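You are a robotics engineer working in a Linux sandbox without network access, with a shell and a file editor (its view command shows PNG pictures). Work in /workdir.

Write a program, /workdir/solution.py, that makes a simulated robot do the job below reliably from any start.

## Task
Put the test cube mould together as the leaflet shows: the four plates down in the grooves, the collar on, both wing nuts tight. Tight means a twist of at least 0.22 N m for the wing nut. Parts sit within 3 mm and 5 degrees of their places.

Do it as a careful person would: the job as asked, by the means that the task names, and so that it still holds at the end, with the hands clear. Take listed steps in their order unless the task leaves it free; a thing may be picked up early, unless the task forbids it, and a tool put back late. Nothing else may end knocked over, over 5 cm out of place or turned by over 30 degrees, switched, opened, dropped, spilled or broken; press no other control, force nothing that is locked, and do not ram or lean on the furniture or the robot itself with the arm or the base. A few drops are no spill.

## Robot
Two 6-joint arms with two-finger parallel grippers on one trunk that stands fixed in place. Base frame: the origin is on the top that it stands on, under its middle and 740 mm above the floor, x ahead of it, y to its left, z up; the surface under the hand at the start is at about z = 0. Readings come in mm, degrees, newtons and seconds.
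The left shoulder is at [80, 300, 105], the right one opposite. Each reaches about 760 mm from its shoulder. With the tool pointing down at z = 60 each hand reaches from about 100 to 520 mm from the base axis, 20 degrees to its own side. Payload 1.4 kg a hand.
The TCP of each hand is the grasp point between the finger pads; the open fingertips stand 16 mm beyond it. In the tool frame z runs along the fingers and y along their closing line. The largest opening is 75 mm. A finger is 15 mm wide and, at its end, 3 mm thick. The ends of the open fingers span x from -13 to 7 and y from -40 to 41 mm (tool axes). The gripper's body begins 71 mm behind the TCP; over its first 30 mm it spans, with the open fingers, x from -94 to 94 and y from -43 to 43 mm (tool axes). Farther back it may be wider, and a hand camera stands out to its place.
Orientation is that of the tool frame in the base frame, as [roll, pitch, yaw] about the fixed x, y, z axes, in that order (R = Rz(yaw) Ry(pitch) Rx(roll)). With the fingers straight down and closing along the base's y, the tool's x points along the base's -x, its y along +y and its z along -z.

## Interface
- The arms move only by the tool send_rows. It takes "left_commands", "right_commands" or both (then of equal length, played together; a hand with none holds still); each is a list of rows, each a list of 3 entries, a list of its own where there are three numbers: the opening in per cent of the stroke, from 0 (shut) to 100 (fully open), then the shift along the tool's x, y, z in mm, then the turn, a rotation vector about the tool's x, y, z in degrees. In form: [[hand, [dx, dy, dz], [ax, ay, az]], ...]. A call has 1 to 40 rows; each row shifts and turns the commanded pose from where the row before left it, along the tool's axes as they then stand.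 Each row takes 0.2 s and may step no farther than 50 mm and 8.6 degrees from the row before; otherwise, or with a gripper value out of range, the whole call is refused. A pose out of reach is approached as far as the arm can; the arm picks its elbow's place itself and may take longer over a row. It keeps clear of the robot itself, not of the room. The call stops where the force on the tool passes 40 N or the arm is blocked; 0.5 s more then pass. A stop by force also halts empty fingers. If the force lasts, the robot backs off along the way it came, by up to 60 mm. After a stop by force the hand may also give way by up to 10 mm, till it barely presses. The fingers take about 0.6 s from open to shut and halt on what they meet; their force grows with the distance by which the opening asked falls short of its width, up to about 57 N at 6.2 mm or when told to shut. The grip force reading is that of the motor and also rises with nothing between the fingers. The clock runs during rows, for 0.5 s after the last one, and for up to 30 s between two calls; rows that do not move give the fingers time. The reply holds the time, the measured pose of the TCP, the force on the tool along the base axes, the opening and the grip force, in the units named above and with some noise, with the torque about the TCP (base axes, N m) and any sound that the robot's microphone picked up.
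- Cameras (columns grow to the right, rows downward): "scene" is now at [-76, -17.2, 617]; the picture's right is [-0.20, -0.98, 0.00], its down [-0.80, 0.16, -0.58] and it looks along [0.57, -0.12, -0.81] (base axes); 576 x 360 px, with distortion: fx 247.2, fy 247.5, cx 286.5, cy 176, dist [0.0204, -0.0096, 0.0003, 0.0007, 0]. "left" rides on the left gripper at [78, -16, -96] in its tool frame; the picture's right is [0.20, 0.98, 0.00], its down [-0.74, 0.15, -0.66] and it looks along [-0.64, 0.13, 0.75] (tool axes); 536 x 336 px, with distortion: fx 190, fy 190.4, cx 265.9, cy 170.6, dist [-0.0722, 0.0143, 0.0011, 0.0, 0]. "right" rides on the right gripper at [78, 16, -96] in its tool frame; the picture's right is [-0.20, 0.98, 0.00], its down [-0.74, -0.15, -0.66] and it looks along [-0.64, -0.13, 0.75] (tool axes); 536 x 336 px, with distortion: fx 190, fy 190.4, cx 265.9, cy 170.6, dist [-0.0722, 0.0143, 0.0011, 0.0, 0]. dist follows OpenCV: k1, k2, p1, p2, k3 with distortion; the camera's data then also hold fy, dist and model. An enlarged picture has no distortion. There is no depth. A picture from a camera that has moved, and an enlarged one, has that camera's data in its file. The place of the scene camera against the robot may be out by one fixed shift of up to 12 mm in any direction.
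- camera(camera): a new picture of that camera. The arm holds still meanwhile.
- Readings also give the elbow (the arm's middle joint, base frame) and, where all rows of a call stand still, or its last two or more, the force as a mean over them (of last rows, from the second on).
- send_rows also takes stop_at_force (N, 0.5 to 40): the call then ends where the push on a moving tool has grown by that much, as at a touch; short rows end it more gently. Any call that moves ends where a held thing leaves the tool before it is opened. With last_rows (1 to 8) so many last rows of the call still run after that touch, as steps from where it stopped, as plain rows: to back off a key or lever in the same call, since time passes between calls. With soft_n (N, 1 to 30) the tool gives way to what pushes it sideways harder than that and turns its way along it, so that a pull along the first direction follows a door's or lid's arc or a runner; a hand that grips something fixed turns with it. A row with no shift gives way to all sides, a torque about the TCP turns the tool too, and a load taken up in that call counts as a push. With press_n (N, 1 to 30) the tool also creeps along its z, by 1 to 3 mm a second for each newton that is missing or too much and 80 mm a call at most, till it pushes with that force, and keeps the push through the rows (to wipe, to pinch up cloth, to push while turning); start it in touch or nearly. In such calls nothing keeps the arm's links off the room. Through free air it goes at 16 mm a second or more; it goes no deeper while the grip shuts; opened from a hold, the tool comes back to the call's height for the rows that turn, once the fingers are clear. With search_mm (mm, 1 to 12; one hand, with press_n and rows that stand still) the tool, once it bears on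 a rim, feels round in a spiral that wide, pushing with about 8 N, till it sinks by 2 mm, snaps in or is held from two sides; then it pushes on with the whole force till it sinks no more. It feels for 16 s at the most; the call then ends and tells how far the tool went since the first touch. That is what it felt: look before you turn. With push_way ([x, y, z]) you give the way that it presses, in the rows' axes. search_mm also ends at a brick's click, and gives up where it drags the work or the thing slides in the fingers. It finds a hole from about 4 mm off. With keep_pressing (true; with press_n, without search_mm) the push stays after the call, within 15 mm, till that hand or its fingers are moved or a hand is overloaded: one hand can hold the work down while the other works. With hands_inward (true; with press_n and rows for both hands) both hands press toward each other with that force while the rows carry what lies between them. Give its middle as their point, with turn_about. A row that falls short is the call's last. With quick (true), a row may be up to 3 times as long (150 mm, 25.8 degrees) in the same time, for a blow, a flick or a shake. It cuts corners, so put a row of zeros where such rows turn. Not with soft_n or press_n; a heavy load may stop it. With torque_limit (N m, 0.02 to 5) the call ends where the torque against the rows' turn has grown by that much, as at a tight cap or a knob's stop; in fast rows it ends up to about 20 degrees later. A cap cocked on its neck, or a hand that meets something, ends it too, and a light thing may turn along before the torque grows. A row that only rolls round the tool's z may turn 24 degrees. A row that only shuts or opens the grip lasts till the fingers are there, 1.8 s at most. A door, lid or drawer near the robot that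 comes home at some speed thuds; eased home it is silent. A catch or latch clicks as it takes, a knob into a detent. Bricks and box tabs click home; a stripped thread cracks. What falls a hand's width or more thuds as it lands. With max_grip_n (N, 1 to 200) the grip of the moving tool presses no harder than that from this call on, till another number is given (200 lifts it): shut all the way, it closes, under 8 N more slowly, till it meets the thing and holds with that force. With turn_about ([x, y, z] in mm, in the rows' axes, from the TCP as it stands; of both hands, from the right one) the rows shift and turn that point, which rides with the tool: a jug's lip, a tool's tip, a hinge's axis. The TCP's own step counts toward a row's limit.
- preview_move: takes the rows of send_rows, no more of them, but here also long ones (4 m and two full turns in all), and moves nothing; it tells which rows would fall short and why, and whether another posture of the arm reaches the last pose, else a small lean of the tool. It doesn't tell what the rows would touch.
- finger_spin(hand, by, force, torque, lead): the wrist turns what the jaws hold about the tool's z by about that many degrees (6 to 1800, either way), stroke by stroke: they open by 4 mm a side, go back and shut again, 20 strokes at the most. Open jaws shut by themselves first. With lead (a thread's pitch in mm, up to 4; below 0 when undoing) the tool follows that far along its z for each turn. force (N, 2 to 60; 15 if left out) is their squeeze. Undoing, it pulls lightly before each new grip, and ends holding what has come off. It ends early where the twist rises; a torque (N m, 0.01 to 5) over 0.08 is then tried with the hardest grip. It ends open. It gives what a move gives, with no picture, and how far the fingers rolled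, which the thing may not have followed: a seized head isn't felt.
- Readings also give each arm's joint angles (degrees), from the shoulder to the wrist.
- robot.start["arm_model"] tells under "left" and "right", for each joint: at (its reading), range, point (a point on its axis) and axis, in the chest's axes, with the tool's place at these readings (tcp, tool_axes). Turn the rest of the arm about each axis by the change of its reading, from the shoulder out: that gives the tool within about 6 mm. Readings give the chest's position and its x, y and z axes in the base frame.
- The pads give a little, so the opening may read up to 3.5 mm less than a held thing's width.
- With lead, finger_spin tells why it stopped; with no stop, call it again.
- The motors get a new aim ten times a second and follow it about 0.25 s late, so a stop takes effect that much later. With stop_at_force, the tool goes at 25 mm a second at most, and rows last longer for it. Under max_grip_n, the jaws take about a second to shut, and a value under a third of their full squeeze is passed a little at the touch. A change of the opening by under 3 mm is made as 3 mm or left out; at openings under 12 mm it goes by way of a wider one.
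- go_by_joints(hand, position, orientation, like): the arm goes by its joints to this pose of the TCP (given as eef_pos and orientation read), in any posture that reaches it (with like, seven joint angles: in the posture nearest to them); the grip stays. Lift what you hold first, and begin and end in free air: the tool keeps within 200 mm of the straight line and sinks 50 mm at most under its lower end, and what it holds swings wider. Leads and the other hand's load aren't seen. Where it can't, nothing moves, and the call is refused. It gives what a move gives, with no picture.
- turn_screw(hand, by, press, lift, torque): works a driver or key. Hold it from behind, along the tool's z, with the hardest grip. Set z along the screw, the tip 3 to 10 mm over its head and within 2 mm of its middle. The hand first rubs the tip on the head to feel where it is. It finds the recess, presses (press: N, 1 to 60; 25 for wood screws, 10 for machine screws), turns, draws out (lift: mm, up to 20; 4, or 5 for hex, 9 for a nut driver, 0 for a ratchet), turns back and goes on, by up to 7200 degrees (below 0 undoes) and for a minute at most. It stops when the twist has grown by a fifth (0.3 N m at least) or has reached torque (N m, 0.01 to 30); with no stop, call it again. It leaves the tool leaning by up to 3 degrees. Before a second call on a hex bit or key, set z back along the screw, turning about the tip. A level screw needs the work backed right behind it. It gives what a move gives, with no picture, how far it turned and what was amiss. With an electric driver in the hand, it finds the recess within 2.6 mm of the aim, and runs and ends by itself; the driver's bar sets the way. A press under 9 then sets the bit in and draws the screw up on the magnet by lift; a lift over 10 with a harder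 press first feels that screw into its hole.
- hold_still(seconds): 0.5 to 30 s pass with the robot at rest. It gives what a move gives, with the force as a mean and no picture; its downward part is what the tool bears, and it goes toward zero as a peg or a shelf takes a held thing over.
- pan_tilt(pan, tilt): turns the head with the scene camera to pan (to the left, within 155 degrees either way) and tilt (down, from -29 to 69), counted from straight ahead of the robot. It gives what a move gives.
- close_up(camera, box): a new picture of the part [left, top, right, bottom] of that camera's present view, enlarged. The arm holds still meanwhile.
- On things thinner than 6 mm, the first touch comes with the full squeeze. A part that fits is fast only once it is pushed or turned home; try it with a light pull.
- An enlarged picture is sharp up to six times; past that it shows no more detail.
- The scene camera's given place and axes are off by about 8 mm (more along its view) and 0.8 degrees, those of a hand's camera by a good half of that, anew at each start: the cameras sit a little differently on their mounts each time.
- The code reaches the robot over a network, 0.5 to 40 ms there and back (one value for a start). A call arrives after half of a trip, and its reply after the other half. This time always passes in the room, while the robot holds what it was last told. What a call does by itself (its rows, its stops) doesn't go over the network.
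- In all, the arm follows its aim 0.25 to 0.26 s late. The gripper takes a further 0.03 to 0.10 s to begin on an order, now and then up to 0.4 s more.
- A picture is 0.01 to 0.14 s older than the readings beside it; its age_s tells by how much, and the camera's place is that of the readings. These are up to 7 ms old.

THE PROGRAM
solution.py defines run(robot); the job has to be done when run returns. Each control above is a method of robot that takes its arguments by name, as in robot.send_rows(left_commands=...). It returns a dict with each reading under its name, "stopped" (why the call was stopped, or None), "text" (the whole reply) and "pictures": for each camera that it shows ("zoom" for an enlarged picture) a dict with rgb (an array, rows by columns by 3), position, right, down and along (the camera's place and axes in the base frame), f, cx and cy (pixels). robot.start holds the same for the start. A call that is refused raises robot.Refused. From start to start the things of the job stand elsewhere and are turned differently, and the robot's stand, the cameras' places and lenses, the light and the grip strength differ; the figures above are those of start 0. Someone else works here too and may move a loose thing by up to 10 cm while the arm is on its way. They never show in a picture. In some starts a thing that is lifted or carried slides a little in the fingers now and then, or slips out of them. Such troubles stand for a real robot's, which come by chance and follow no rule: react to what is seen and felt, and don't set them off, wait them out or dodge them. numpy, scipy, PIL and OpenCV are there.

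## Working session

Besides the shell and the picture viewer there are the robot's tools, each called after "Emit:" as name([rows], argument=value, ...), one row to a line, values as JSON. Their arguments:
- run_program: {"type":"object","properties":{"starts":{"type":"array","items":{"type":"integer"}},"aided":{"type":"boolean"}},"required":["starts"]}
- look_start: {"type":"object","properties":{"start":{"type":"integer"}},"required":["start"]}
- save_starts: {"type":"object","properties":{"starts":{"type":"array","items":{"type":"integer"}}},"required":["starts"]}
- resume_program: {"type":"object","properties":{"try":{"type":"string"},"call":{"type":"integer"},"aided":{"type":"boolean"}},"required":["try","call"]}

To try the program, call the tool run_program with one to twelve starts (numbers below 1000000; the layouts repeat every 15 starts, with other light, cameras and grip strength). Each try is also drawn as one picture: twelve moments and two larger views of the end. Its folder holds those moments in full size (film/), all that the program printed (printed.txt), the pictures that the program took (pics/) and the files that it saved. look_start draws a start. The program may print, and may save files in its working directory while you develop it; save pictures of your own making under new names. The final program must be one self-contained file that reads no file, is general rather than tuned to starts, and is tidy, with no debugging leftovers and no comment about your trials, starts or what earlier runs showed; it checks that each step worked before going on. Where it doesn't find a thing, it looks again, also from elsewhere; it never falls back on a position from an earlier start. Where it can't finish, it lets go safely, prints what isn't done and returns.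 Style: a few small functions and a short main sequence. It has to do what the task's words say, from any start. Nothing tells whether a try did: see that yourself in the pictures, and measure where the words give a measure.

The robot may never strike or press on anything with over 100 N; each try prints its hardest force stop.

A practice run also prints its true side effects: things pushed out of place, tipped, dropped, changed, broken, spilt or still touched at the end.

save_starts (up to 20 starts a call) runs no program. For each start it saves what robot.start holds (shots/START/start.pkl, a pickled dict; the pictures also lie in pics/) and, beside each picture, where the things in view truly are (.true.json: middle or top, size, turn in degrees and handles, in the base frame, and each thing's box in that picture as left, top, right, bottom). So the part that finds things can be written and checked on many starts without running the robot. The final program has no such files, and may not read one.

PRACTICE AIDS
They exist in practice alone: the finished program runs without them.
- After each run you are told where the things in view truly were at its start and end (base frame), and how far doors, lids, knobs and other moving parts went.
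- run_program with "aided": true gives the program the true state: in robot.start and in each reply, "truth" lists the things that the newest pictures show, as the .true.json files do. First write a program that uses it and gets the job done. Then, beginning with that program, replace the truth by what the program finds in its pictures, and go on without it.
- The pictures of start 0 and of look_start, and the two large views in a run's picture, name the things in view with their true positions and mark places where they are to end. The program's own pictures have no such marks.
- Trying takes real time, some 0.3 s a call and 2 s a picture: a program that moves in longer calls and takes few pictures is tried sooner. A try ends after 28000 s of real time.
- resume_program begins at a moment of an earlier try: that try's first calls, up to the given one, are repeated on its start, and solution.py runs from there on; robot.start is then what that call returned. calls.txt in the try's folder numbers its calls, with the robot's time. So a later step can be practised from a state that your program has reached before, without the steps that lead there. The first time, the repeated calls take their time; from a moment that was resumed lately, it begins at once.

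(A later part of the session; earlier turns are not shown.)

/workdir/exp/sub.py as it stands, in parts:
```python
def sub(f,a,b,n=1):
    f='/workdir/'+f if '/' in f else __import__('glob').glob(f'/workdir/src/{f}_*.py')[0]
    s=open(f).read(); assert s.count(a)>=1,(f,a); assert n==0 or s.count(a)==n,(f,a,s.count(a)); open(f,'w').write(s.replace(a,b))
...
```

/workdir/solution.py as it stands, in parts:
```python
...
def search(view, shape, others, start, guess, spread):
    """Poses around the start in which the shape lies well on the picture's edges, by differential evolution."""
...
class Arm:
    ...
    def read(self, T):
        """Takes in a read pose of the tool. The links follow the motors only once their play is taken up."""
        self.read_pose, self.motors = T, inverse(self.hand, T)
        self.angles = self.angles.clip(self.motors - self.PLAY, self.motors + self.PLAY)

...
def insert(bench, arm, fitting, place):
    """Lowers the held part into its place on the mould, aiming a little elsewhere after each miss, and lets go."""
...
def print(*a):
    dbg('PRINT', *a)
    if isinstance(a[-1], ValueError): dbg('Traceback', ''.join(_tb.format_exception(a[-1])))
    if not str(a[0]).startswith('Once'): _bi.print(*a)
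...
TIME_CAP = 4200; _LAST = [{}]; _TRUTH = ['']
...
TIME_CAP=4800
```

```bash
cd /workdir && cat build.sh && wc -l src/*.py && cat src/p3_vision.py
```

```text
#!/bin/bash
# build.sh            -> final solution; build.sh dbg [extra files appended after the debug layer]
cd /workdir
if [ "$1" = dbg ]; then shift; cat src/p[1-9]_*.py exp/debug.py "$@" > solution.py; else cat src/p[1-9]_*.py > solution.py; fi
python3 -c "import ast;ast.parse(open('/workdir/solution.py').read())" && wc -l solution.py
    45 src/kin0.py
   163 src/p1_geometry.py
   160 src/p2_shapes.py
   381 src/p3_vision.py
   176 src/p4_things.py
   203 src/p5_arm.py
   143 src/p6_space.py
   321 src/p7_bench.py
   543 src/p8_handling.py
   108 src/p9_task.py
   155 src/shape0.py
  2398 total
# ---------------------------------------------------------------- vision

TRUST = 2.  # how much an edge point of unit weight tells, per square pixel


def doubt(surprise):
    """What a fit's score loses for lying off the guess by so many squared standard deviations."""
    return .03 * np.log1p(surprise / 10)


class View:
    """An undistorted picture, its camera's pose, and the robot's (shape, pose) pairs, the camera's own hand first."""

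    def __init__(self, picture, T, own=()):
        self.rgb, self.T, self.own = picture['rgb'], T, list(own)
        self.f, self.centre = picture['f'], np.array([picture['cx'], picture['cy']])
        self.size = np.array(self.rgb.shape[1::-1])
        self.smooth = cv2.GaussianBlur(np.float32(self.rgb), (0, 0), .7)
        self.tone = np.log(self.smooth + 15) @ np.float32([[.3, 1.2, -.9], [.4, 0, 1.8], [.3, -1.2, -.9]])  # light, warm, green

    def shifted(self, by):
        view = copy(self)
        view.T, view.own = pose(by) @ self.T, [(shape, pose(by) @ T) for shape, T in self.own]
        return view

    def project(self, points):
        X = (points - self.T[:3, 3]) @ self.T[:3, :3]
        return X[..., :2] / np.maximum(X[..., 2:], 1) * self.f + self.centre

    def beneath(self, pixel, z):
        """The point at height z, or the points at these heights, that a pixel shows."""
        ray = self.T[:3, :3] @ np.r_[(pixel - self.centre) / self.f, 1]
        return self.T[:3, 3] + np.multiply.outer((z - self.T[2, 3]) / min(ray[2], -.01), ray)

    def indices(self, points):
        """The rows and columns in which points show; the border stands for what is out of sight."""
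        u, v = np.moveaxis(np.clip(self.project(points) + .5, 0, self.size - 1).astype(int), -1, 0)
        return v, u

    def frames(self, pixels):
        return ((pixels > 3) & (pixels < self.size - 4)).all(-1)

    def sample(self, image, pixels, border=cv2.BORDER_REPLICATE):
        return cv2.remap(image, np.float32(pixels), None, cv2.INTER_LINEAR, borderMode=border)

    @cached_property
    def edges(self):
        """How clearly each pixel lies on an edge, for eight directions."""
        gx, gy = (cv2.Sobel(self.tone, cv2.CV_32F, *d, scale=.25) for d in ((1, 0), (0, 1)))
        xx, yy, xy = (cv2.GaussianBlur((a * b).sum(2), (0, 0), .7) for a, b in ((gx, gx), (gy, gy), (gx, gy)))
        power, angle = np.hypot(xx - yy, 2 * xy), np.arctan2(2 * xy, xx - yy)
        maps = []
        for way in np.arange(8) * np.pi / 8:
            sides = [cv2.warpAffine(power, np.array([(1, 0, s * np.cos(way)), (0, 1, s * np.sin(way))]), power.shape[::-1]) for s in (-1, 1)]
            maps.append((power >= np.maximum(*sides)) * power / (power + .01) * np.maximum(np.cos(angle - 2 * way), 0)**2)
        return np.float32(maps)

    def edge_maps(self, blur):
        """How near each pixel is to an edge, for eight directions; the border stands for what is out of sight."""
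        maps = self.edges.copy()
        for step in range(2 * blur):
            around = cv2.getStructuringElement((cv2.MORPH_CROSS, cv2.MORPH_RECT)[step % 2], (3, 3))
            maps = np.maximum(maps, np.array([cv2.dilate(m, around) for m in maps]) * (1 - .6 / (blur + 1)))
        maps[:, [0, -1]] = maps[:, :, [0, -1]] = .25
        return maps

    @cached_property
    def blind(self):
        return self.cover(self.own[:1], 14) | self.cover(self.own[1:], 3)

    def outline(self, corners):
        """The mask of the pixels that a convex solid covers."""
        mask, ahead = np.zeros(self.rgb.shape[:2], np.uint8), corners[(corners - self.T[:3, 3]) @ self.T[:3, 2] > 5]
        return cv2.fillConvexPoly(mask, cv2.convexHull(np.int32(self.project(ahead).clip(-9e3, 9e3))), 1) if len(ahead) > 2 else mask

    def cover(self, placed, grow=0):
        """The mask of the pixels that (shape, pose) pairs cover."""
        mask = sum((self.outline(apply(T, s.reshape(-1, 3))) for shape, T in placed for s in shape.solids), np.zeros(self.rgb.shape[:2]))
        return cv2.dilate(mask, np.ones((2 * grow + 1,) * 2)) > 0

    def depths(self, placed):
        """How far ahead of the camera the nearest of the (shape, pose) pairs is, in each pixel."""
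        depths = np.full(self.rgb.shape[:2], 1e9)
        for shape, T in placed:
            eye = inv(T) @ self.T
            for solid, planes in zip(shape.solids, np.split(shape.planes, shape.first[1:])):
                v, u = np.nonzero(self.outline(apply(T, solid.reshape(-1, 3))))
                rays = level((np.c_[u, v] - self.centre) / self.f, 1) @ eye[:3, :3].T
                entries = (planes @ eye[:, 3]) / np.maximum(-rays @ planes[:, :3].T, 1e-9)
                depths[v, u] = np.minimum(depths[v, u], entries.max(1))
        return depths


def unhidden(points, eye, placed):
    shows = np.ones(len(points), bool)
    for shape, T in placed:
        shows[shows] = ~shape.hides(apply(inv(T), points[shows]), apply(inv(T), eye), .8)
    return shows


def seen_edges(view, shape, T, others):
    """The indices of the shape's edge points that show in the view."""
    k = shape.visible(apply(inv(T), view.T[:3, 3]))
    k = k[view.frames(view.project(apply(T, shape.points[k])))]
    return k[unhidden(apply(T, shape.points[k]), view.T[:3, 3], view.own + others)]


def edge_pixels(view, shape, T, k):
    """Edge points in space and in the picture, the edges' normals in the picture, and the points' weights.

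    The weights keep the long edges of a part from drowning out the short ones.
    """
    points = apply(T, shape.points[k])
    pixels = view.project(points)
    along = view.project(points + shape.tangents[k] @ T[:3, :3].T) - pixels
    lengths = np.minimum(norm(along, axis=1), 6)
    return points, pixels, unit(along)[:, ::-1] * (1, -1), lengths / np.sqrt(np.bincount(shape.edge[k], lengths)[shape.edge[k]] + 8)


def edge_offsets(view, pixels, normals, reach):
    """How far along each normal the likeliest edge of the picture lies, and how clear it is (0 to 1)."""
    steps = np.arange(-int(2 * reach) - 4, int(2 * reach) + 5)
    lines = pixels[:, None] + steps[:, None] * normals[:, None]
    along = normals[:, None, ::-1] * (1, -1)
    profiles = [np.mean([view.sample(image, lines + a * along) for a in (-3, -1.5, 0, 1.5, 3)], 0) for image in (view.smooth, view.tone)]
    slope, contrast = (norm(profile[:, 2:] - profile[:, :-2], axis=2) for profile in profiles)
    before, peak, after, contrast = slope[:, :-2], slope[:, 1:-1], slope[:, 2:], contrast[:, 1:-1]
    at = steps[2:-2] + np.clip((before - after) / (2 * (before - 2 * peak + after) - 1e-9), -.5, .5)
    clear = contrast**2 / (contrast**2 + .12**2) * ((peak >= before) & (peak > after))
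    best = np.arange(len(pixels)), (clear * np.sqrt(contrast) * np.exp(-.5 * (at / reach)**2)).argmax(1)
    return at[best], clear[best]


class Fit:
    """A shape's pose, moved from a start till its edges lie on those of the views.

    The pose is drawn toward guess, whose covariance is spread (a step as in nudge, about the
    shape's middle). score is the share of the edges that were found, extent how much edge shows.
    """

    def __init__(self, views, shape, others, start, guess, spread, reaches=(3, 2, 1.5, 1.5)):
        self.T, self.guess, self.drift, self.score, self.extent, self.surprise = start, guess, np.zeros(6), 0., 0., 0.
        prior, about = inv(spread), apply(guess, shape.middle)
        for i, reach in enumerate(reaches):
            if i % 2 == 0:
                seen = [(view, k) for view in views for k in [seen_edges(view, shape, self.T, others)] if len(k) > 5]
            if not seen:
                return
            drift = difference(self.T, guess, about)
            J, shares, offsets, clear = map(np.concatenate, zip(*(self.measure(view, shape, k, about + drift[:3], reach) for view, k in seen)))
            step = np.zeros(6)
            for scale in (reach, .6 * reach, .5 * reach):
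                weights = TRUST * shares * clear / (1 + ((offsets - J @ step) / scale)**2)**2
                self.information = J.T @ (J * weights[:, None])
                step = np.linalg.solve(self.information + prior, J.T @ (weights * offsets) - prior @ drift)
            self.T = nudge(self.T, step, about + drift[:3])
        self.drift = drift + step
        self.surprise = self.drift @ prior @ self.drift
        self.score = np.average(clear * np.exp(-.5 * ((offsets - J @ step) / 1.3)**2), weights=shares)
        self.extent = shares.sum()

    def measure(self, view, shape, k, about, reach):
        points, pixels, normals, shares = edge_pixels(view, shape, self.T, k)
        X = (points - view.T[:3, 3]) @ view.T[:3, :3]
        gain = np.c_[normals, -(normals * X[:, :2]).sum(1) / X[:, 2]] * (view.f / X[:, 2:]) @ view.T[:3, :3].T
        return (np.c_[gain, np.radians(np.cross(points - about, gain))], shares, *edge_offsets(view, pixels, normals, reach))


def search(view, shape, others, start, guess, spread):
    """Poses around the start in which the shape lies well on the picture's edges, by differential evolution."""
    chance, about = np.random.default_rng(0), apply(start, shape.middle)
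    drift, prior = difference(start, guess, apply(guess, shape.middle)), inv(spread)
    steps = chance.multivariate_normal(np.zeros(6), spread, 3000) * chance.uniform(.1, 2.8, (3000, 1))
    T = start
    for blur, count in ((6, 300), (3, 200), (1, 100)):
        k = seen_edges(view, shape, T, others)
        if len(k) < 10:
            return []
        _, _, normals, shares = edge_pixels(view, shape, T, k)
        picks = np.searchsorted(np.cumsum(shares), (np.arange(200) + .5) / 200 * shares.sum())
        ways = np.round(np.arctan2(normals[picks, 1], normals[picks, 0]) * 8 / np.pi).astype(int) % 8
        points, maps = apply(start, shape.points[k[picks]]) - about, view.edge_maps(blur)

        def merits(steps):
            turned = points @ Rotation.from_rotvec(-steps[:, 3:], degrees=True).as_matrix()
            v, u = view.indices(turned + (about + steps[:, None, :3]))
            return maps[ways, v, u].mean(1) - doubt((((steps + drift) @ prior) * (steps + drift)).sum(1))

        steps = steps[np.argsort(-merits(steps))[:count]]
        scores = merits(steps)
        for _ in range(20):
            a, b = steps[chance.integers(count, size=(2, count))]
            trials = steps + (a - b) * chance.uniform(.3, 1, (count, 1))**2
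            trial_scores = merits(trials)
            steps, scores = np.where((trial_scores > scores)[:, None], trials, steps), np.maximum(scores, trial_scores)
        T = nudge(start, steps[scores.argmax()], about)
    found = []
    for step in steps[np.argsort(-scores)]:
        T = nudge(start, step, about)
        pixels = view.project(apply(T, shape.points[k[picks]]))
        if all(np.abs(pixels - other).max() > 4 for _, other in found):
            found.append((T, pixels))
    return [T for T, _ in found[:5]]


def best_fit(view, shape, others, guesses, spread, hints=()):
    """The best fit of a shape near any of the guesses, or near the hints where there are any."""
    fits = [Fit([view], shape, others, T, guess, spread) for guess in guesses for start in hints or [guess]
            for T in [start] + search(view, shape, others, start, guess, spread)]
    most = max(fit.extent for fit in fits) + 1
    return max(fits, key=lambda fit: (fit.score - .15) * fit.extent / most - doubt(fit.surprise))


class Testimony:
    """What one view says about where a fallen part lies.

    likeness runs from -1 to 1 as a pixel looks like the part; taken marks where a known thing would look so too.
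    """

    def __init__(self, view, likeness, taken, others):
        edges = view.edge_maps(int(view.f / 90) + 1) - .3
        likeness, self.edges = (np.where(taken, np.minimum(image, 0), image) for image in (likeness, edges))
        self.view, self.likeness = view, cv2.GaussianBlur(likeness, (0, 0), 2)
        self.depths = np.where(view.blind, 0, view.depths(others))
        self.depths[[0, -1]] = self.depths[:, [0, -1]] = 0

    def merits(self, shape, T):
        """How well the shape's faces and edges, in each of these poses, agree with the view."""
        view, eyes, k = self.view, apply(inv(T), [self.view.T[:3, 3]]), np.flatnonzero(shape.sharp)[::shape.sharp.sum() // 140 + 1]

        def shown(points):
            v, u = view.indices(points)
            return v, u, (points - view.T[:3, 3]) @ view.T[:3, 2] < self.depths[v, u] + 4

        v, u, shows = shown(apply(T, shape.skin[0]))
        faces = (shows * self.likeness[v, u] * np.maximum((unit(eyes - shape.skin[0]) * shape.skin[1]).sum(2), 0)).mean(1)
        points = apply(T, shape.points[k])
        v, u, shows = shown(points)
        along = view.project(apply(T, shape.points[k] + shape.tangents[k])) - view.project(points)
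        ways = np.round(np.arctan2(-along[..., 0], along[..., 1]) * 8 / np.pi).astype(int) % 8
        shows &= (((eyes - shape.points[k]) * shape.normals[:, None, k]).sum(3) > 0).any(0)
        return 2 * faces + (shows * self.edges[ways, v, u]).mean(1)


class Inquest:
    """Finds how a fallen part lies near one of the centres, from several testimonies and from what it could rest on."""

    def __init__(self, testimonies, shape, others, centres):
        self.testimonies, self.shape, self.others, self.centres = testimonies, shape, others, centres
        self.chance, self.size = np.random.default_rng(0), np.ptp(shape.corners[:, 0])
        self.above = View({'rgb': np.zeros((500, 500, 3)), 'f': 1e5, 'cx': 250, 'cy': 250}, shift(*centres[0, :2], 1e5) @ turn(x=180))
        ground = np.maximum(1e5 - self.above.depths(others), 0)
        self.grounds = np.array([change(ground, np.ones((5, 5))) for change in (cv2.erode, cv2.dilate)])

    def gaps(self, T):
        """How high the part's points are above what lies beneath, with that taken a little narrower and a little wider."""
        points = apply(T, np.r_[self.shape.sample(100), self.shape.skin[0][:50]])
        v, u = self.above.indices(points)
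        return points[..., 2] - self.grounds[:, v, u]

    def merits(self, T):
        sunk, aloft = self.gaps(T)
        unlikely = (-sunk - 1).clip(0, 8).mean(1) / 4 + (aloft.min(1) - 1).clip(0, 10) / 60
        return np.mean([testimony.merits(self.shape, T) for testimony in self.testimonies], 0) - unlikely

    def shaken(self, T, by):
        steps = self.chance.normal(size=(len(T), 6)) * by * self.chance.random((len(T), 1)) * (self.chance.random((len(T), 6)) < .6)
        turns = Rotation.from_rotvec(steps[:, 3:] * 2 / (self.size + 40)) * Rotation.from_matrix(T[:, :3, :3])
        return poses(apply(T, [self.shape.middle])[:, 0] + steps[:, :3], turns) @ pose(-self.shape.middle)

    def guesses(self, count=8000):
        """Drops the part at random and shakes the best of those poses into better ones."""
        chance = self.chance
        square = facing_anywhere(chance, count) * Rotation.create_group('O')[chance.integers(24, size=count)]
        places = chance.choice(self.centres, count) + chance.normal(size=(count, 3)) * (4 + self.size / 8)
        T = self.shaken(poses(places, square) @ pose(-self.shape.middle), 25)
        T[:, 2, 3] -= self.gaps(T).min(2)[chance.integers(2, size=count), np.arange(count)]
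        scores = np.concatenate([self.merits(part) for part in np.split(T, 20)])
        for kept, steps, by in ((300, 25, 14), (80, 60, 7), (20, 60, 3)):
            T, scores = (a[np.argsort(-scores)[:kept]] for a in (T, scores))
            for _ in range(steps):
                trials = self.shaken(T, by)
                trial_scores = self.merits(trials)
                T, scores = np.where((trial_scores > scores)[:, None, None], trials, T), np.maximum(scores, trial_scores)
        return T

    def on_bench(self, T):
        """The pose, brought to rest on the bench if it is about that low."""
        lowest = self.shape.lowest(T)
        return shift(z=-lowest) @ T if lowest < 2.5 else T

    def fitted(self, T, tilt):
        """The fit from a pose that may tilt by so much, with each camera allowed to be a few mm off."""
        views, spread = [testimony.view for testimony in self.testimonies], spread_of((4, 4, 4, tilt, tilt, 8))
        start = T
        for leeway, reaches in ((3, (12, 8, 5, 3)), (1.5, (5, 3))):
            fits = [Fit([view], self.shape, self.others, start, start, spread_of([leeway] * 3 + [.5] * 3), reaches) for view in views]
            common = np.mean([fit.drift[:3] for fit in fits], 0) * (1, 1, 0)
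            views = [view.shifted(common - fit.drift[:3]) for view, fit in zip(views, fits)]
            fit = Fit(views, self.shape, self.others, pose(common) @ start, T, spread, (6, 4, 2, 2))
            start = fit.T
        return fit

    def ranked(self, starts, tilt):
        """The fits from these poses as (merit, fit) pairs, the best first."""
        fits = [self.fitted(self.on_bench(T), tilt) for T in starts]
        edges = np.array([(fit.score - .3) * fit.extent for fit in fits]) / max(fit.extent + 1 for fit in fits)
        return sorted(zip(self.merits(np.array([fit.T for fit in fits])) + edges, fits), key=lambda pair: -pair[0])

    def verdict(self, twin):
        """The best (merit, fit) pair; the part is rather taken to lie square than askew."""
        middle = self.shape.middle
        flips = [pose(middle) @ turn(*axis) @ pose(-middle) for axis in 180 * np.eye(4, 3)] + [twin]
        starts = [fit.T @ flip for _, fit in self.ranked(self.guesses(), 8)[:3] for flip in flips]
        askew, square = self.ranked(starts, 8)[0], self.ranked([levelled(T, apply(T, middle)) for T in starts], .1)[0]
        return askew if askew[0] > square[0] + .05 else square


def colours(view, wood):
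    """How much each pixel looks like each material (0 to 1), judged against the tone of the wood."""
    light, warm, green = np.moveaxis(view.tone - np.float32(wood), 2, 0)

    def ramp(value, zero, one):
        return np.clip((value - zero) / (one - zero), 0, 1)

    grey = ramp(warm, -.15, -.4) * ramp(green, .4, .25)
    paper = ramp(np.abs(light - .4), .3, .15) * ramp(np.abs(warm + .37), .22, .12) * ramp(np.abs(green), .22, .14)
    painted, brass = ramp(green, .25, .5), ramp(warm, .2, .45) * ramp(light, -.9, -.3)
    return {'metal': grey * ramp(light, -.8, -.4), 'green': painted, 'brass': brass, 'any': np.max([grey, painted, brass], 0),
            'paper': cv2.morphologyEx(paper, cv2.MORPH_CLOSE, np.ones((15, 15)))}


def wood_tone(view):
    """The tone of the bench top, or None where too little of it shows."""
    light, warm, green = np.moveaxis(view.tone, 2, 0)
    woody = (warm > .33) & (warm < .9) & (np.abs(green - .1) < .15) & (light > 4.4)
    return np.median(view.tone[woody], 0) if woody.mean() > .05 else None


def grid(xs, ys, zs):
    return np.stack(np.meshgrid(xs, ys, zs), -1).reshape(-1, 3).astype(float)


class Pattern:
    """How a part in one resting pose shows: points that have its colour, and points around that have not."""

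    def __init__(self, colour, inside, outside, cell, rest=np.eye(4)):
        self.colour, self.cell, self.rest = colour, cell, rest
        self.marks = ((inside, 1 / len(inside)), (outside, -1.6 / len(outside)))
        self.pad = int(norm(outside[:, :2], axis=1).max() / cell) + 2
        span = 180 if np.allclose(inside[:, :2].mean(0), 0, atol=.5) else 360
        self.yaws = np.arange(0, span, np.clip(np.degrees(1.2 / self.pad), 3, 15))

    @classmethod
    def of(cls, colour, shape, z, cell, gap, rest=np.eye(4)):
        """The pattern of the shape's outline from above, taken to lie at height z."""
        half = np.abs(apply(rest, shape.points)[:, :2]).max(0)
        points = grid(*(np.arange(-n, n + 1) * cell for n in (half + gap) // cell + 2), [z])
        below, eye = apply(inv(rest), points - (0, 0, 99)), apply(inv(rest), (0, 0, 1e5))
        solid, near, far = (shape.hides(below, eye, margin) for margin in (0, gap, gap + cell))
        inside, outside = points[solid], points[far & ~near]
        return cls(colour, inside[::len(inside) // 100 + 1], outside[::len(outside) // 100 + 1], cell, rest)

    def spot(self, view, image, centre, reach, least=.3):
        """Where on the bench, within reach of centre, the pattern shows: (score, pose) pairs."""
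        count = int(reach / self.cell) + self.pad
        ticks = np.arange(-count, count + 1) * self.cell
        ground = np.stack(np.meshgrid(ticks + centre[0], ticks + centre[1], [0]), -1)[:, :, 0]
        image = np.float32(np.where(view.blind, 0, image - .15))
        layers = [(points[points[:, 2] == z], view.sample(image * weight, view.project(ground + (0, 0, z)), cv2.BORDER_CONSTANT))
                  for points, weight in self.marks for z in np.unique(points[:, 2])]
        size = len(ticks) - 2 * self.pad
        best, best_yaw = np.full((size, size), -1, np.float32), np.zeros((size, size))
        for yaw in self.yaws:
            score = np.full((size, size), -.1, np.float32)
            for points, layer in layers:
                for u, v in np.round(apply(turn(z=yaw), points)[:, :2] / self.cell).astype(int) + self.pad:
                    score += layer[v:v + size, u:u + size]
            best_yaw[score > best], best = yaw, np.maximum(score, best)
        peaks = np.argwhere((best > least) & (best == cv2.dilate(best, np.ones((13, 13)))))
        return [(best[v, u], pose(ground[v + self.pad, u + self.pad]) @ turn(z=best_yaw[v, u]) @ self.rest) for v, u in peaks]
```

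```bash
cd /workdir && cat src/p4_things.py
```

```text
# ---------------------------------------------------------------- the things on the bench

TOUCH = np.array([1.5, 0, 12])  # the point between the pads that takes hold
HALF_TURN = turn(z=180)
NUT_SPAN = 39


class Grasp:
    """A hold on a part: the fingers come down the z of a frame and close along its y, leaning about that line.

    T is the tool's pose in the part's frame, and seating what it costs to put the part in its place so:
    a camera that hangs low hardly tells where the part is over that place.
    """

    def __init__(self, frame, lean, width, room, cost, seats):
        self.T = frame @ turn(y=180 + lean) @ pose(-TOUCH)
        self.width, self.opening, self.cost = width, min(width + room, 75), cost + abs(lean) / 30
        self.seating = np.inf if not seats else 0 if lean > -45 else -lean / 3


def grasps(frame, leans, width, room, cost=0., seats=False, offset=lambda lean: shift()):
    """Grasps both ways round; offset moves the frame for each lean."""
    return [Grasp(frame @ way @ offset(lean), lean, width, room, cost, seats) for way in (np.eye(4), HALF_TURN) for lean in leans]


def shallow(lean):
    """Keeps the lowest corner of a leaning finger at the same depth."""
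    return shift(z=abs(lean) / 12)


def between_sides(lean):
    """Keeps the slanting back of a finger off the mould's side."""
    return shift(-(lean + 26) / 6, 0, max(lean, 0) / 5)


LEANS = (0, -13, 13, -26, 26, -39)
WING_LEANS = np.r_[-143:144:13, -84.5, -71.5, 71.5, 84.5]
WING_TIPS, HUB = shift(z=17) @ turn(z=90), shift(z=9)


def side_grasps():
    """By its faces from the top, and for one that has fallen over, across its height."""
    across = [shift(x, 0, 25) @ turn(x=roll) @ shift(z=1.5) for x in (-22, 22) for roll in (-90, 90)]
    return grasps(shift(z=29), LEANS, 9, 22, 0, True) + [g for T in across for g in grasps(T, (0, -21, 21), 50, 14, 1, offset=shallow)]


def plate_grasps():
    """By its faces from the top, and for one that has fallen, by its faces or edges from all round."""
    found, middle = grasps(shift(z=37), LEANS, 6, 18, 0, True, between_sides), shift(z=25)
    for angle in (-90, 90, 180):
        found += grasps(middle @ turn(y=angle) @ shift(z=13), (0, -26, 26), 6, 16, 1)
    for width, T in ((55, middle @ turn(z=90)), (50, middle @ turn(x=90) @ turn(y=90))):
        for angle in (0, 180):
            found += grasps(T @ turn(y=angle) @ shift(z=15), (0, -26, 26), width, 11, 2)
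            found += grasps(T @ turn(y=angle + 90) @ shift(z=2), (0, -21, 21, -42, 42), width, 11, 1, offset=shallow)
    return found


class Kind:
    """What the parts of one sort have in common.

    count is how many have to be found, depth how far the fingers reach down them, wobble how far
    from level they may seem to rest, rests the poses in which they may be set down, and twin
    the turn about their middle after which they look much the same.
    """

    def __init__(self, name, count, colour, shape, pattern, holds=(), depth=0, wobble=.2, rests=(np.eye(4),), twin=HALF_TURN):
        self.name, self.count, self.colour, self.shape, self.pattern = name, count, colour, shape, pattern
        self.grasps, self.depth, self.wobble, self.rests = holds, depth, wobble, np.array(rests)
        self.length, self.twin = np.ptp(shape.corners[:, 0]), pose(shape.middle) @ twin @ pose(-shape.middle)


def slope(xs, zs):
    return grid(xs, [0], zs) @ np.array([(1, 0, 0), (0, 1, 0), (0, 150 / 265, 1)]) - (0, 96, 0)


def make_kinds():
    base, side, collar, nut = base_shape(), side_shape(), collar_shape(), nut_shape()
    along, across, page = np.linspace(-90, 90, 25), np.linspace(-24, 24, 7), (15, 90, 170, 250)
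    return (
        Kind('base', 1, 'dark', base, Pattern.of('any', base, FLOOR, 6, 8)),
        Kind('side', 2, 'metal', side, Pattern('metal', grid(along, [-1.5, 1.5], [50]), grid(along, [-12, 12], [50]), 3), side_grasps(), 25),
        Kind('rack', 1, 'metal', joined([(RACK_BODY, np.eye(4))] + [(PLATE_SHAPE, T) for T in RACK_SLOTS]), Pattern(
            'brass', grid([-66, -22, 22, 66], across, [36, 52]), np.r_[grid(along, [-50, 50], [44]), grid([-100, 100], across, [44])], 3)),
        Kind('plate', 0, 'brass', PLATE_SHAPE, None, plate_grasps(), 19, .6, twin=turn(y=90)),
        Kind('collar', 1, 'green', collar, Pattern.of('green', collar, 18, 4, 8),
             grasps(shift(z=8), LEANS, 68, 7, 0, True) + [g for y in (-29.5, 29.5) for g in grasps(shift(0, y, 8), LEANS, 9, 22, 2)], 17),
        Kind('nut', 2, 'metal', nut, Pattern.of('metal', nut, 8, 2.5, 5, shift(0, 12, 8) @ turn(x=90)),
             grasps(WING_TIPS, WING_LEANS, NUT_SPAN, 13, 0, True) + grasps(HUB, LEANS, 16, 16, 1, True), 14, 2,
             [turn(x=tilt) for tilt in (-110, -90, -33, -25, -14, 0, 14, 25, 33, 90, 110)], turn(y=180)),
        Kind('leaflet', 1, 'paper', LEAFLET_SHAPE, Pattern('paper', slope(np.linspace(-195, 195, 14), page), np.r_[
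            slope(np.linspace(-195, 195, 10), (-30, 290)), slope((-235, 235), page)], 10)))


BASE, SIDE, RACK, PLATE, COLLAR, NUT, LEAFLET = KINDS = make_kinds()


class Thing:
    def __init__(self, kind, T=np.eye(4)):
        self.kind, self.shape, self.T = kind, kind.shape, T
        self.sure, self.evidence = True, 0  # whether it is known which way round it stands, and how surely
        self.tries = Counter()  # how often each arm has set about it with each grasp
        self.place, self.stalls = None, 0  # for a nut on its stud: its pose against the mould, and how often running it stalled

    @property
    def middle(self):
        return apply(self.T, self.shape.middle)

    @property
    def level(self):
        """Its pose without a tilt that is small enough to be an error; for a nut that has rolled a little, with level wings."""
        T, x = levelled(self.T, self.middle), self.T[:3, 0]
        if self.kind is NUT and abs(x[2]) < .5:
            return aligned(self.T, x, x * (1, 1, 0), self.middle)
        return T if norm(rotvec(inv(T) @ self.T)) < 3.5 else self.T

    def adjust(self, step):
        self.T = nudge(self.T, step, self.middle)

    def weariness(self, arm, grasp):
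        """What speaks against trying the same on it once more."""
        return self.tries[arm, grasp]**2 + sum(n for (tried, _), n in self.tries.items() if tried is arm)**2 / 3

    def resting(self, across, yaw):
        """The covariance of its pose where it rests on something."""
        wobble = self.kind.wobble
        return spread_of((across, across, .3 + wobble / 4, wobble, wobble, yaw)) + spread_of((0, 0, 0, 0, 0, 6 * (self.kind is NUT)), self.T)


class Estimate:
    """A Kalman filter over the calibrations of the arms and the poses of the things."""
    UNMODELLED = spread_of((.25, .25, .4, .12, .12, .06))

    def __init__(self):
        self.spread, self.slots, self.postures = np.zeros((0, 0)), {}, {}

    def reset(self, member, spread, against=None):
        """Starts afresh on a member with this covariance, which may be one against another member."""
        if member not in self.slots:
            self.slots[member] = len(self.spread) + np.arange(len(spread))
            self.spread = np.pad(self.spread, (0, len(spread)))
        k = self.slots[member]
        self.spread[k] = self.spread[self.slots[against]] if against else 0
        self.spread[:, k] = self.spread[:, self.slots[against]] if against else 0
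        self.spread[np.ix_(k, k)] += spread

    def loosen(self, arm):
        k = self.slots[arm][12:]
        self.spread[k, k] += (3 * arm.LOCAL)**2

    def fade(self, arm):
        """Forgets the arm's local offsets as far as it has moved since it last looked."""
        q, k = arm.posture(), self.slots[arm][12:]
        kept = np.exp(-np.square((q - self.postures.get(arm, q)) / 45).sum())
        self.postures[arm] = q
        arm.calibration[12:] *= kept
        self.spread[k] *= kept
        self.spread[:, k] *= kept
        self.spread[k, k] += (1 - kept**2) * arm.LOCAL**2

    def expect(self, arm, thing):
        """How the pose in which the arm's camera sees the thing depends on the state, and its covariance."""
        H, eye = np.zeros((6, len(self.spread))), arm.eye()
        H[:, self.slots[thing]] = np.eye(6)
        for k, change in zip(self.slots[arm], .01 * np.eye(len(arm.calibration))):
            H[:, k] = difference(eye, arm.eye(change), thing.middle) / .01
        return H, H @ self.spread @ H.T + self.UNMODELLED

    def absorb(self, arm, thing, fit):
        H, S = self.expect(arm, thing)
        gain = self.spread @ H.T @ inv(S)
        self.spread -= gain @ (S - inv(inv(S) + fit.information)) @ gain.T
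        for member, k in self.slots.items():
            member.adjust(gain[k] @ fit.drift)
```

```bash
cd /workdir && ./build.sh && python3 - <<'EOF'
import ast,re,collections
src=open('solution.py').read()
t=ast.parse(src)
defs=[]
for n in ast.walk(t):
    if isinstance(n,(ast.FunctionDef,ast.ClassDef)): defs.append(n.name)
for n in t.body:
    if isinstance(n,ast.Assign):
        for tg in n.targets:
            for x in ast.walk(tg):
                if isinstance(x,ast.Name): defs.append(x.id)
    if isinstance(n,(ast.Import,ast.ImportFrom)):
        for a in n.names: defs.append((a.asname or a.name).split('.')[0])
words=collections.Counter(re.findall(r'[A-Za-z_]\w*',src))
print('unused:',[d for d in defs if words[d]<2])
# attributes set but never read
st=collections.Counter();ld=collections.Counter()
for n in ast.walk(t):
    if isinstance(n,ast.Attribute):
        (st if isinstance(n.ctx,ast.Store) else ld)[n.attr]+=1
print('attrs never read:',[a for a in st if not ld[a]])
# unused locals
for f in ast.walk(t):
    if isinstance(f,ast.FunctionDef):
        s={x.id for x in ast.walk(f) if isinstance(x,ast.Name) and isinstance(x.ctx,ast.Store)}|{a.arg for a in f.args.args}
        l={x.id for x in ast.walk(f) if isinstance(x,ast.Name) and isinstance(x.ctx,ast.Load)}
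        u=s-l-{'_','self','cls'}
        if u: print(f.name,u)
print([l for l in src.splitlines() if re.search(r'open\(|truth|pickle|debug|print\(',l)])
print(max(len(l) for l in src.splitlines()))
EOF
cat src/p9_task.py; head -30 solution.py
```

```text
2198 solution.py
unused: []
attrs never read: []
traces {'count'}
['    def is_open(self, arm, postures):', '        if not self.is_open(arm, q[None])[0]:', '        for k in good[bench.is_open(arm, postures[good])] if len(good) else ():', "            print('Once more:', trouble)", "            print(f'The {arm.hand} hand is not clear yet:', trouble)", "        print('The mould is together and both nuts are tight.')", "        print(f'Giving up: {trouble}. Not done:', ', '.join(undone + ['tightening the nuts']))"]
150
# ---------------------------------------------------------------- the job

FITTINGS = (Fitting(SIDE, [shift(0, -PIN_Y, FLOOR), shift(0, PIN_Y, FLOOR) @ HALF_TURN], 1, PIN_TOP - FLOOR),
            Fitting(PLATE, [shift(x, 0, FLOOR) @ turn(z=90) for x in GROOVES], 2, WALL_TOP - FLOOR),
            Fitting(COLLAR, [shift(z=WALL_TOP)], 2, STUD_TOP - COLLAR_TOP + 7),
            Fitting(NUT, [shift(x, 0, NUT_START) for x in (-STUD_X, STUD_X)], 24, 0))


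def next_move(bench, fitting, seats):
    """Pairs the loose parts with the seats, and plans for the part that has been begun on, or else for the handiest."""
    held = [arm.held for arm in bench.arms if arm.held]
    loose = held + [thing for thing in bench.all(fitting.kind) if thing.place is None]
    places = [[seat @ way for way in fitting.ways] for seat in seats]
    direct = [[plan(bench, thing, fitting, ways, False) for ways in places] for thing in loose]
    costs = np.minimum([[way[0] for way in row] for row in direct], 2 * RELAY)
    i, j = min(zip(*linear_sum_assignment(costs)), key=lambda pair: (pair[0] >= len(held), not loose[pair[0]].tries, costs[pair]))
    return direct[i][j] if costs[i, j] < RELAY + 2 else plan(bench, loose[i], fitting, places[j], True)


def sits_in(bench, thing, fitting, seat):
    """Whether a part was last seen in this seat; for a nut, whether it is on that stud."""
    seen = inv(bench.mould.T @ seat) @ thing.T
    if fitting.kind is NUT:
        return norm(seen[:2, 3]) < 4 and abs(seen[2, 3] + 3) < 8 and seen[2, 2] > .95
    return norm(seen[:3, 3]) < 2.5 and min(norm(rotvec(seen @ way)) for way in fitting.ways) < 3


def run_down(bench, nut):
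    """Turns a nut on toward the collar, but not onto it: one nut alone would lever it up. Tells whether it is there."""
    if nut.place is None:
        nut.place, nut.tries = on_stud(bench.mould, nut, NUT_START), Counter()
    left = (nut.place[2, 3] - COLLAR_TOP - .2) / PITCH * 360
    turned, stuck = stroke(bench, nut, left, 7.5) if left > 30 else (0, False)
    if stuck and left > 1000:
        raise Trouble('the nut jams')
    return stuck or turned > left - 30


def fill(bench, fitting, seats):
    """Makes the next move with the parts of one kind, and strikes off the seat of a part that is home. Tells whether all are."""
    for thing in bench.all(fitting.kind):
        if thing.place is not None:
            thing.T = bench.mould.T @ thing.place
        for k in [k for k, seat in enumerate(seats) if sits_in(bench, thing, fitting, seat)]:
            if fitting.kind is not NUT:
                bench.build_in(thing, seats.pop(k))
            elif run_down(bench, thing):
                del seats[k]
            return not seats
    _, move, *arguments = next_move(bench, fitting, seats)
    move(bench, *arguments)
    return False


def tighten(bench):
    """Gives one of the nuts a part of a turn, taking them in turns. Tells whether both have twice refused to go further."""
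    nuts = bench.all(NUT)
    for nut in nuts:
        if nut.place is None:
            nut.place = on_stud(bench.mould, nut, COLLAR_TOP)
    nut = min(nuts, key=lambda nut: (nut.stalls, -nut.place[2, 3]))
    nut.stalls = nut.stalls + 1 if stroke(bench, nut, 60, 2)[1] else 0
    return all(nut.stalls > 1 for nut in nuts)


def persist(bench, step, *arguments):
    """Repeats a step till it tells that its work is done, and takes the work up again after what goes wrong."""
    failures = 0
    for _ in range(200):
        try:
            for thing in sorted(bench.lost, key=lambda thing: thing is not bench.mould):
                hunt(bench, thing)
            if step(bench, *arguments):
                return
        except bench.mishaps as trouble:
            print('Once more:', trouble)
            recover(bench)
            failures += 1
            if failures > 15:
                break
    raise Trouble('too much has gone wrong')


def clear_hands(bench):
    """Sets down what is still held, and takes both arms up and away."""
    for arm in bench.arms * 3:
        try:
            if arm.held:
                put_away(bench, arm)
            bench.park(arm)
        except bench.mishaps as trouble:
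            print(f'The {arm.hand} hand is not clear yet:', trouble)
            recover(bench)


def run(robot):
    bench = Bench(robot)
    empty = {fitting: list(fitting.seats) for fitting in FITTINGS}
    try:
        bench.survey()
        for fitting, seats in empty.items():
            persist(bench, fill, fitting, seats)
        persist(bench, tighten)
        print('The mould is together and both nuts are tight.')
    except bench.mishaps as trouble:
        undone = [f'{len(seats)} x {fitting.kind.name}' for fitting, seats in empty.items() if seats]
        print(f'Giving up: {trouble}. Not done:', ', '.join(undone + ['tightening the nuts']))
    clear_hands(bench)
"""Puts the test cube mould together: sides, cross plates, collar, wing nuts.

The hand cameras find every part by fitting its known shape to the edges in close-ups. Each
sighting also refines the arms' calibration. Lengths are in mm, angles in degrees, and poses
are 4 x 4 matrices in the base frame unless their name says otherwise.
"""
from collections import Counter
from contextlib import suppress
from copy import copy
from functools import cached_property, lru_cache
from itertools import product

import cv2
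import numpy as np
from scipy.optimize import linear_sum_assignment
from scipy.sparse.csgraph import dijkstra
from scipy.spatial import Delaunay
from scipy.spatial.distance import cdist
from scipy.spatial.transform import Rotation


class Trouble(Exception):
    """A step did not work out."""


# ---------------------------------------------------------------- geometry

def pose(position=(0, 0, 0), rotation=np.eye(3)):
    T = np.eye(4)
    T[:3, :3], T[:3, 3] = rotation, position
```

```bash
cd /workdir && grep -n "def traces" -B2 -A14 src/p*.py; grep -n "traces(" src/p*.py; grep -n "mishaps" src/p7*.py
```

```text
src/p7_bench.py-272-
src/p7_bench.py-273-
src/p7_bench.py:274:def traces(bench, arm, kind, anchor):
src/p7_bench.py-275-    """For each patch in the arm's view that could be a lost part: the points at different heights that it may show."""
src/p7_bench.py-276-    view = anchored_view(bench, arm, anchor)
src/p7_bench.py-277-    like, taken = likeness(bench, arm, view, kind)
src/p7_bench.py-278-    mask = cv2.morphologyEx(np.uint8((like > 0) & ~taken), cv2.MORPH_CLOSE, np.ones((3, 3)))
src/p7_bench.py-279-    count, _, stats, centres = cv2.connectedComponentsWithStats(mask)
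src/p7_bench.py-280-    rays = [view.beneath(centre, np.array((12, 5, 12, 25, 45, 65, 88))) for centre in centres[1:]]
src/p7_bench.py-281-    return [ray for ray, area in zip(rays, stats[1:, 4]) if 1.5 < area * (norm(ray[0] - view.T[:3, 3]) / view.f)**2 / kind.length < 150]
src/p7_bench.py-282-
src/p7_bench.py-283-
src/p7_bench.py-284-def inspect(bench, thing, centres):
src/p7_bench.py-285-    """Looks from three sides whether a lost part lies at one of the centres, and if so counts it among the known things."""
src/p7_bench.py-286-    radius, testimonies, before, anchor = .55 * thing.kind.length + 10, [], [], landmark(bench, centres[0])
src/p7_bench.py-287-    for _ in range(3):
src/p7_bench.py-288-        arm = face(bench, centres[0] + level(arc(0, 0, radius / 2), 0), 190 + radius, before)
src/p7_bench.py:274:def traces(bench, arm, kind, anchor):
src/p7_bench.py:311:            found = [centres for centres in traces(bench, arm, thing.kind, landmark(bench, place)) if norm(centres[0] - place) < 170 + 40 * k]
35:        self.mishaps = Trouble, robot.Refused, ValueError  # the last is that of a fit or a search with nothing to go on
```

```bash
cd /workdir && python3 - <<'EOF'
exec(open('exp/sub.py').read())
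sub('p7',"    count, _, stats, centres = cv2.connectedComponentsWithStats(mask)","    _, _, stats, centres = cv2.connectedComponentsWithStats(mask)")
EOF
grep -n "connectedComponentsWithStats" src/p7_bench.py; ./build.sh && python3 -c "
import sys; sys.path.insert(0,'.')
import solution; print('ok', solution.run)"; rm -rf __pycache__; grep -c "TIME_CAP\|dbg" solution.py; rm -rf src_037; cp -r src src_037; df -h /workdir | tail -1; ls
```

```text
279:    _, _, stats, centres = cv2.connectedComponentsWithStats(mask)
2198 solution.py
ok <function run at 0x7f059485f920>
0
/dev/vda        252G   13G   69G  15% /
build.sh
dev.py
exp
fits.sh
mont.py
over.sh
pics
runs
shots
show.sh
solution.py
src
src_025
src_028
src_031
src_032
src_033
src_034
src_036
src_037
start0
tmp
```

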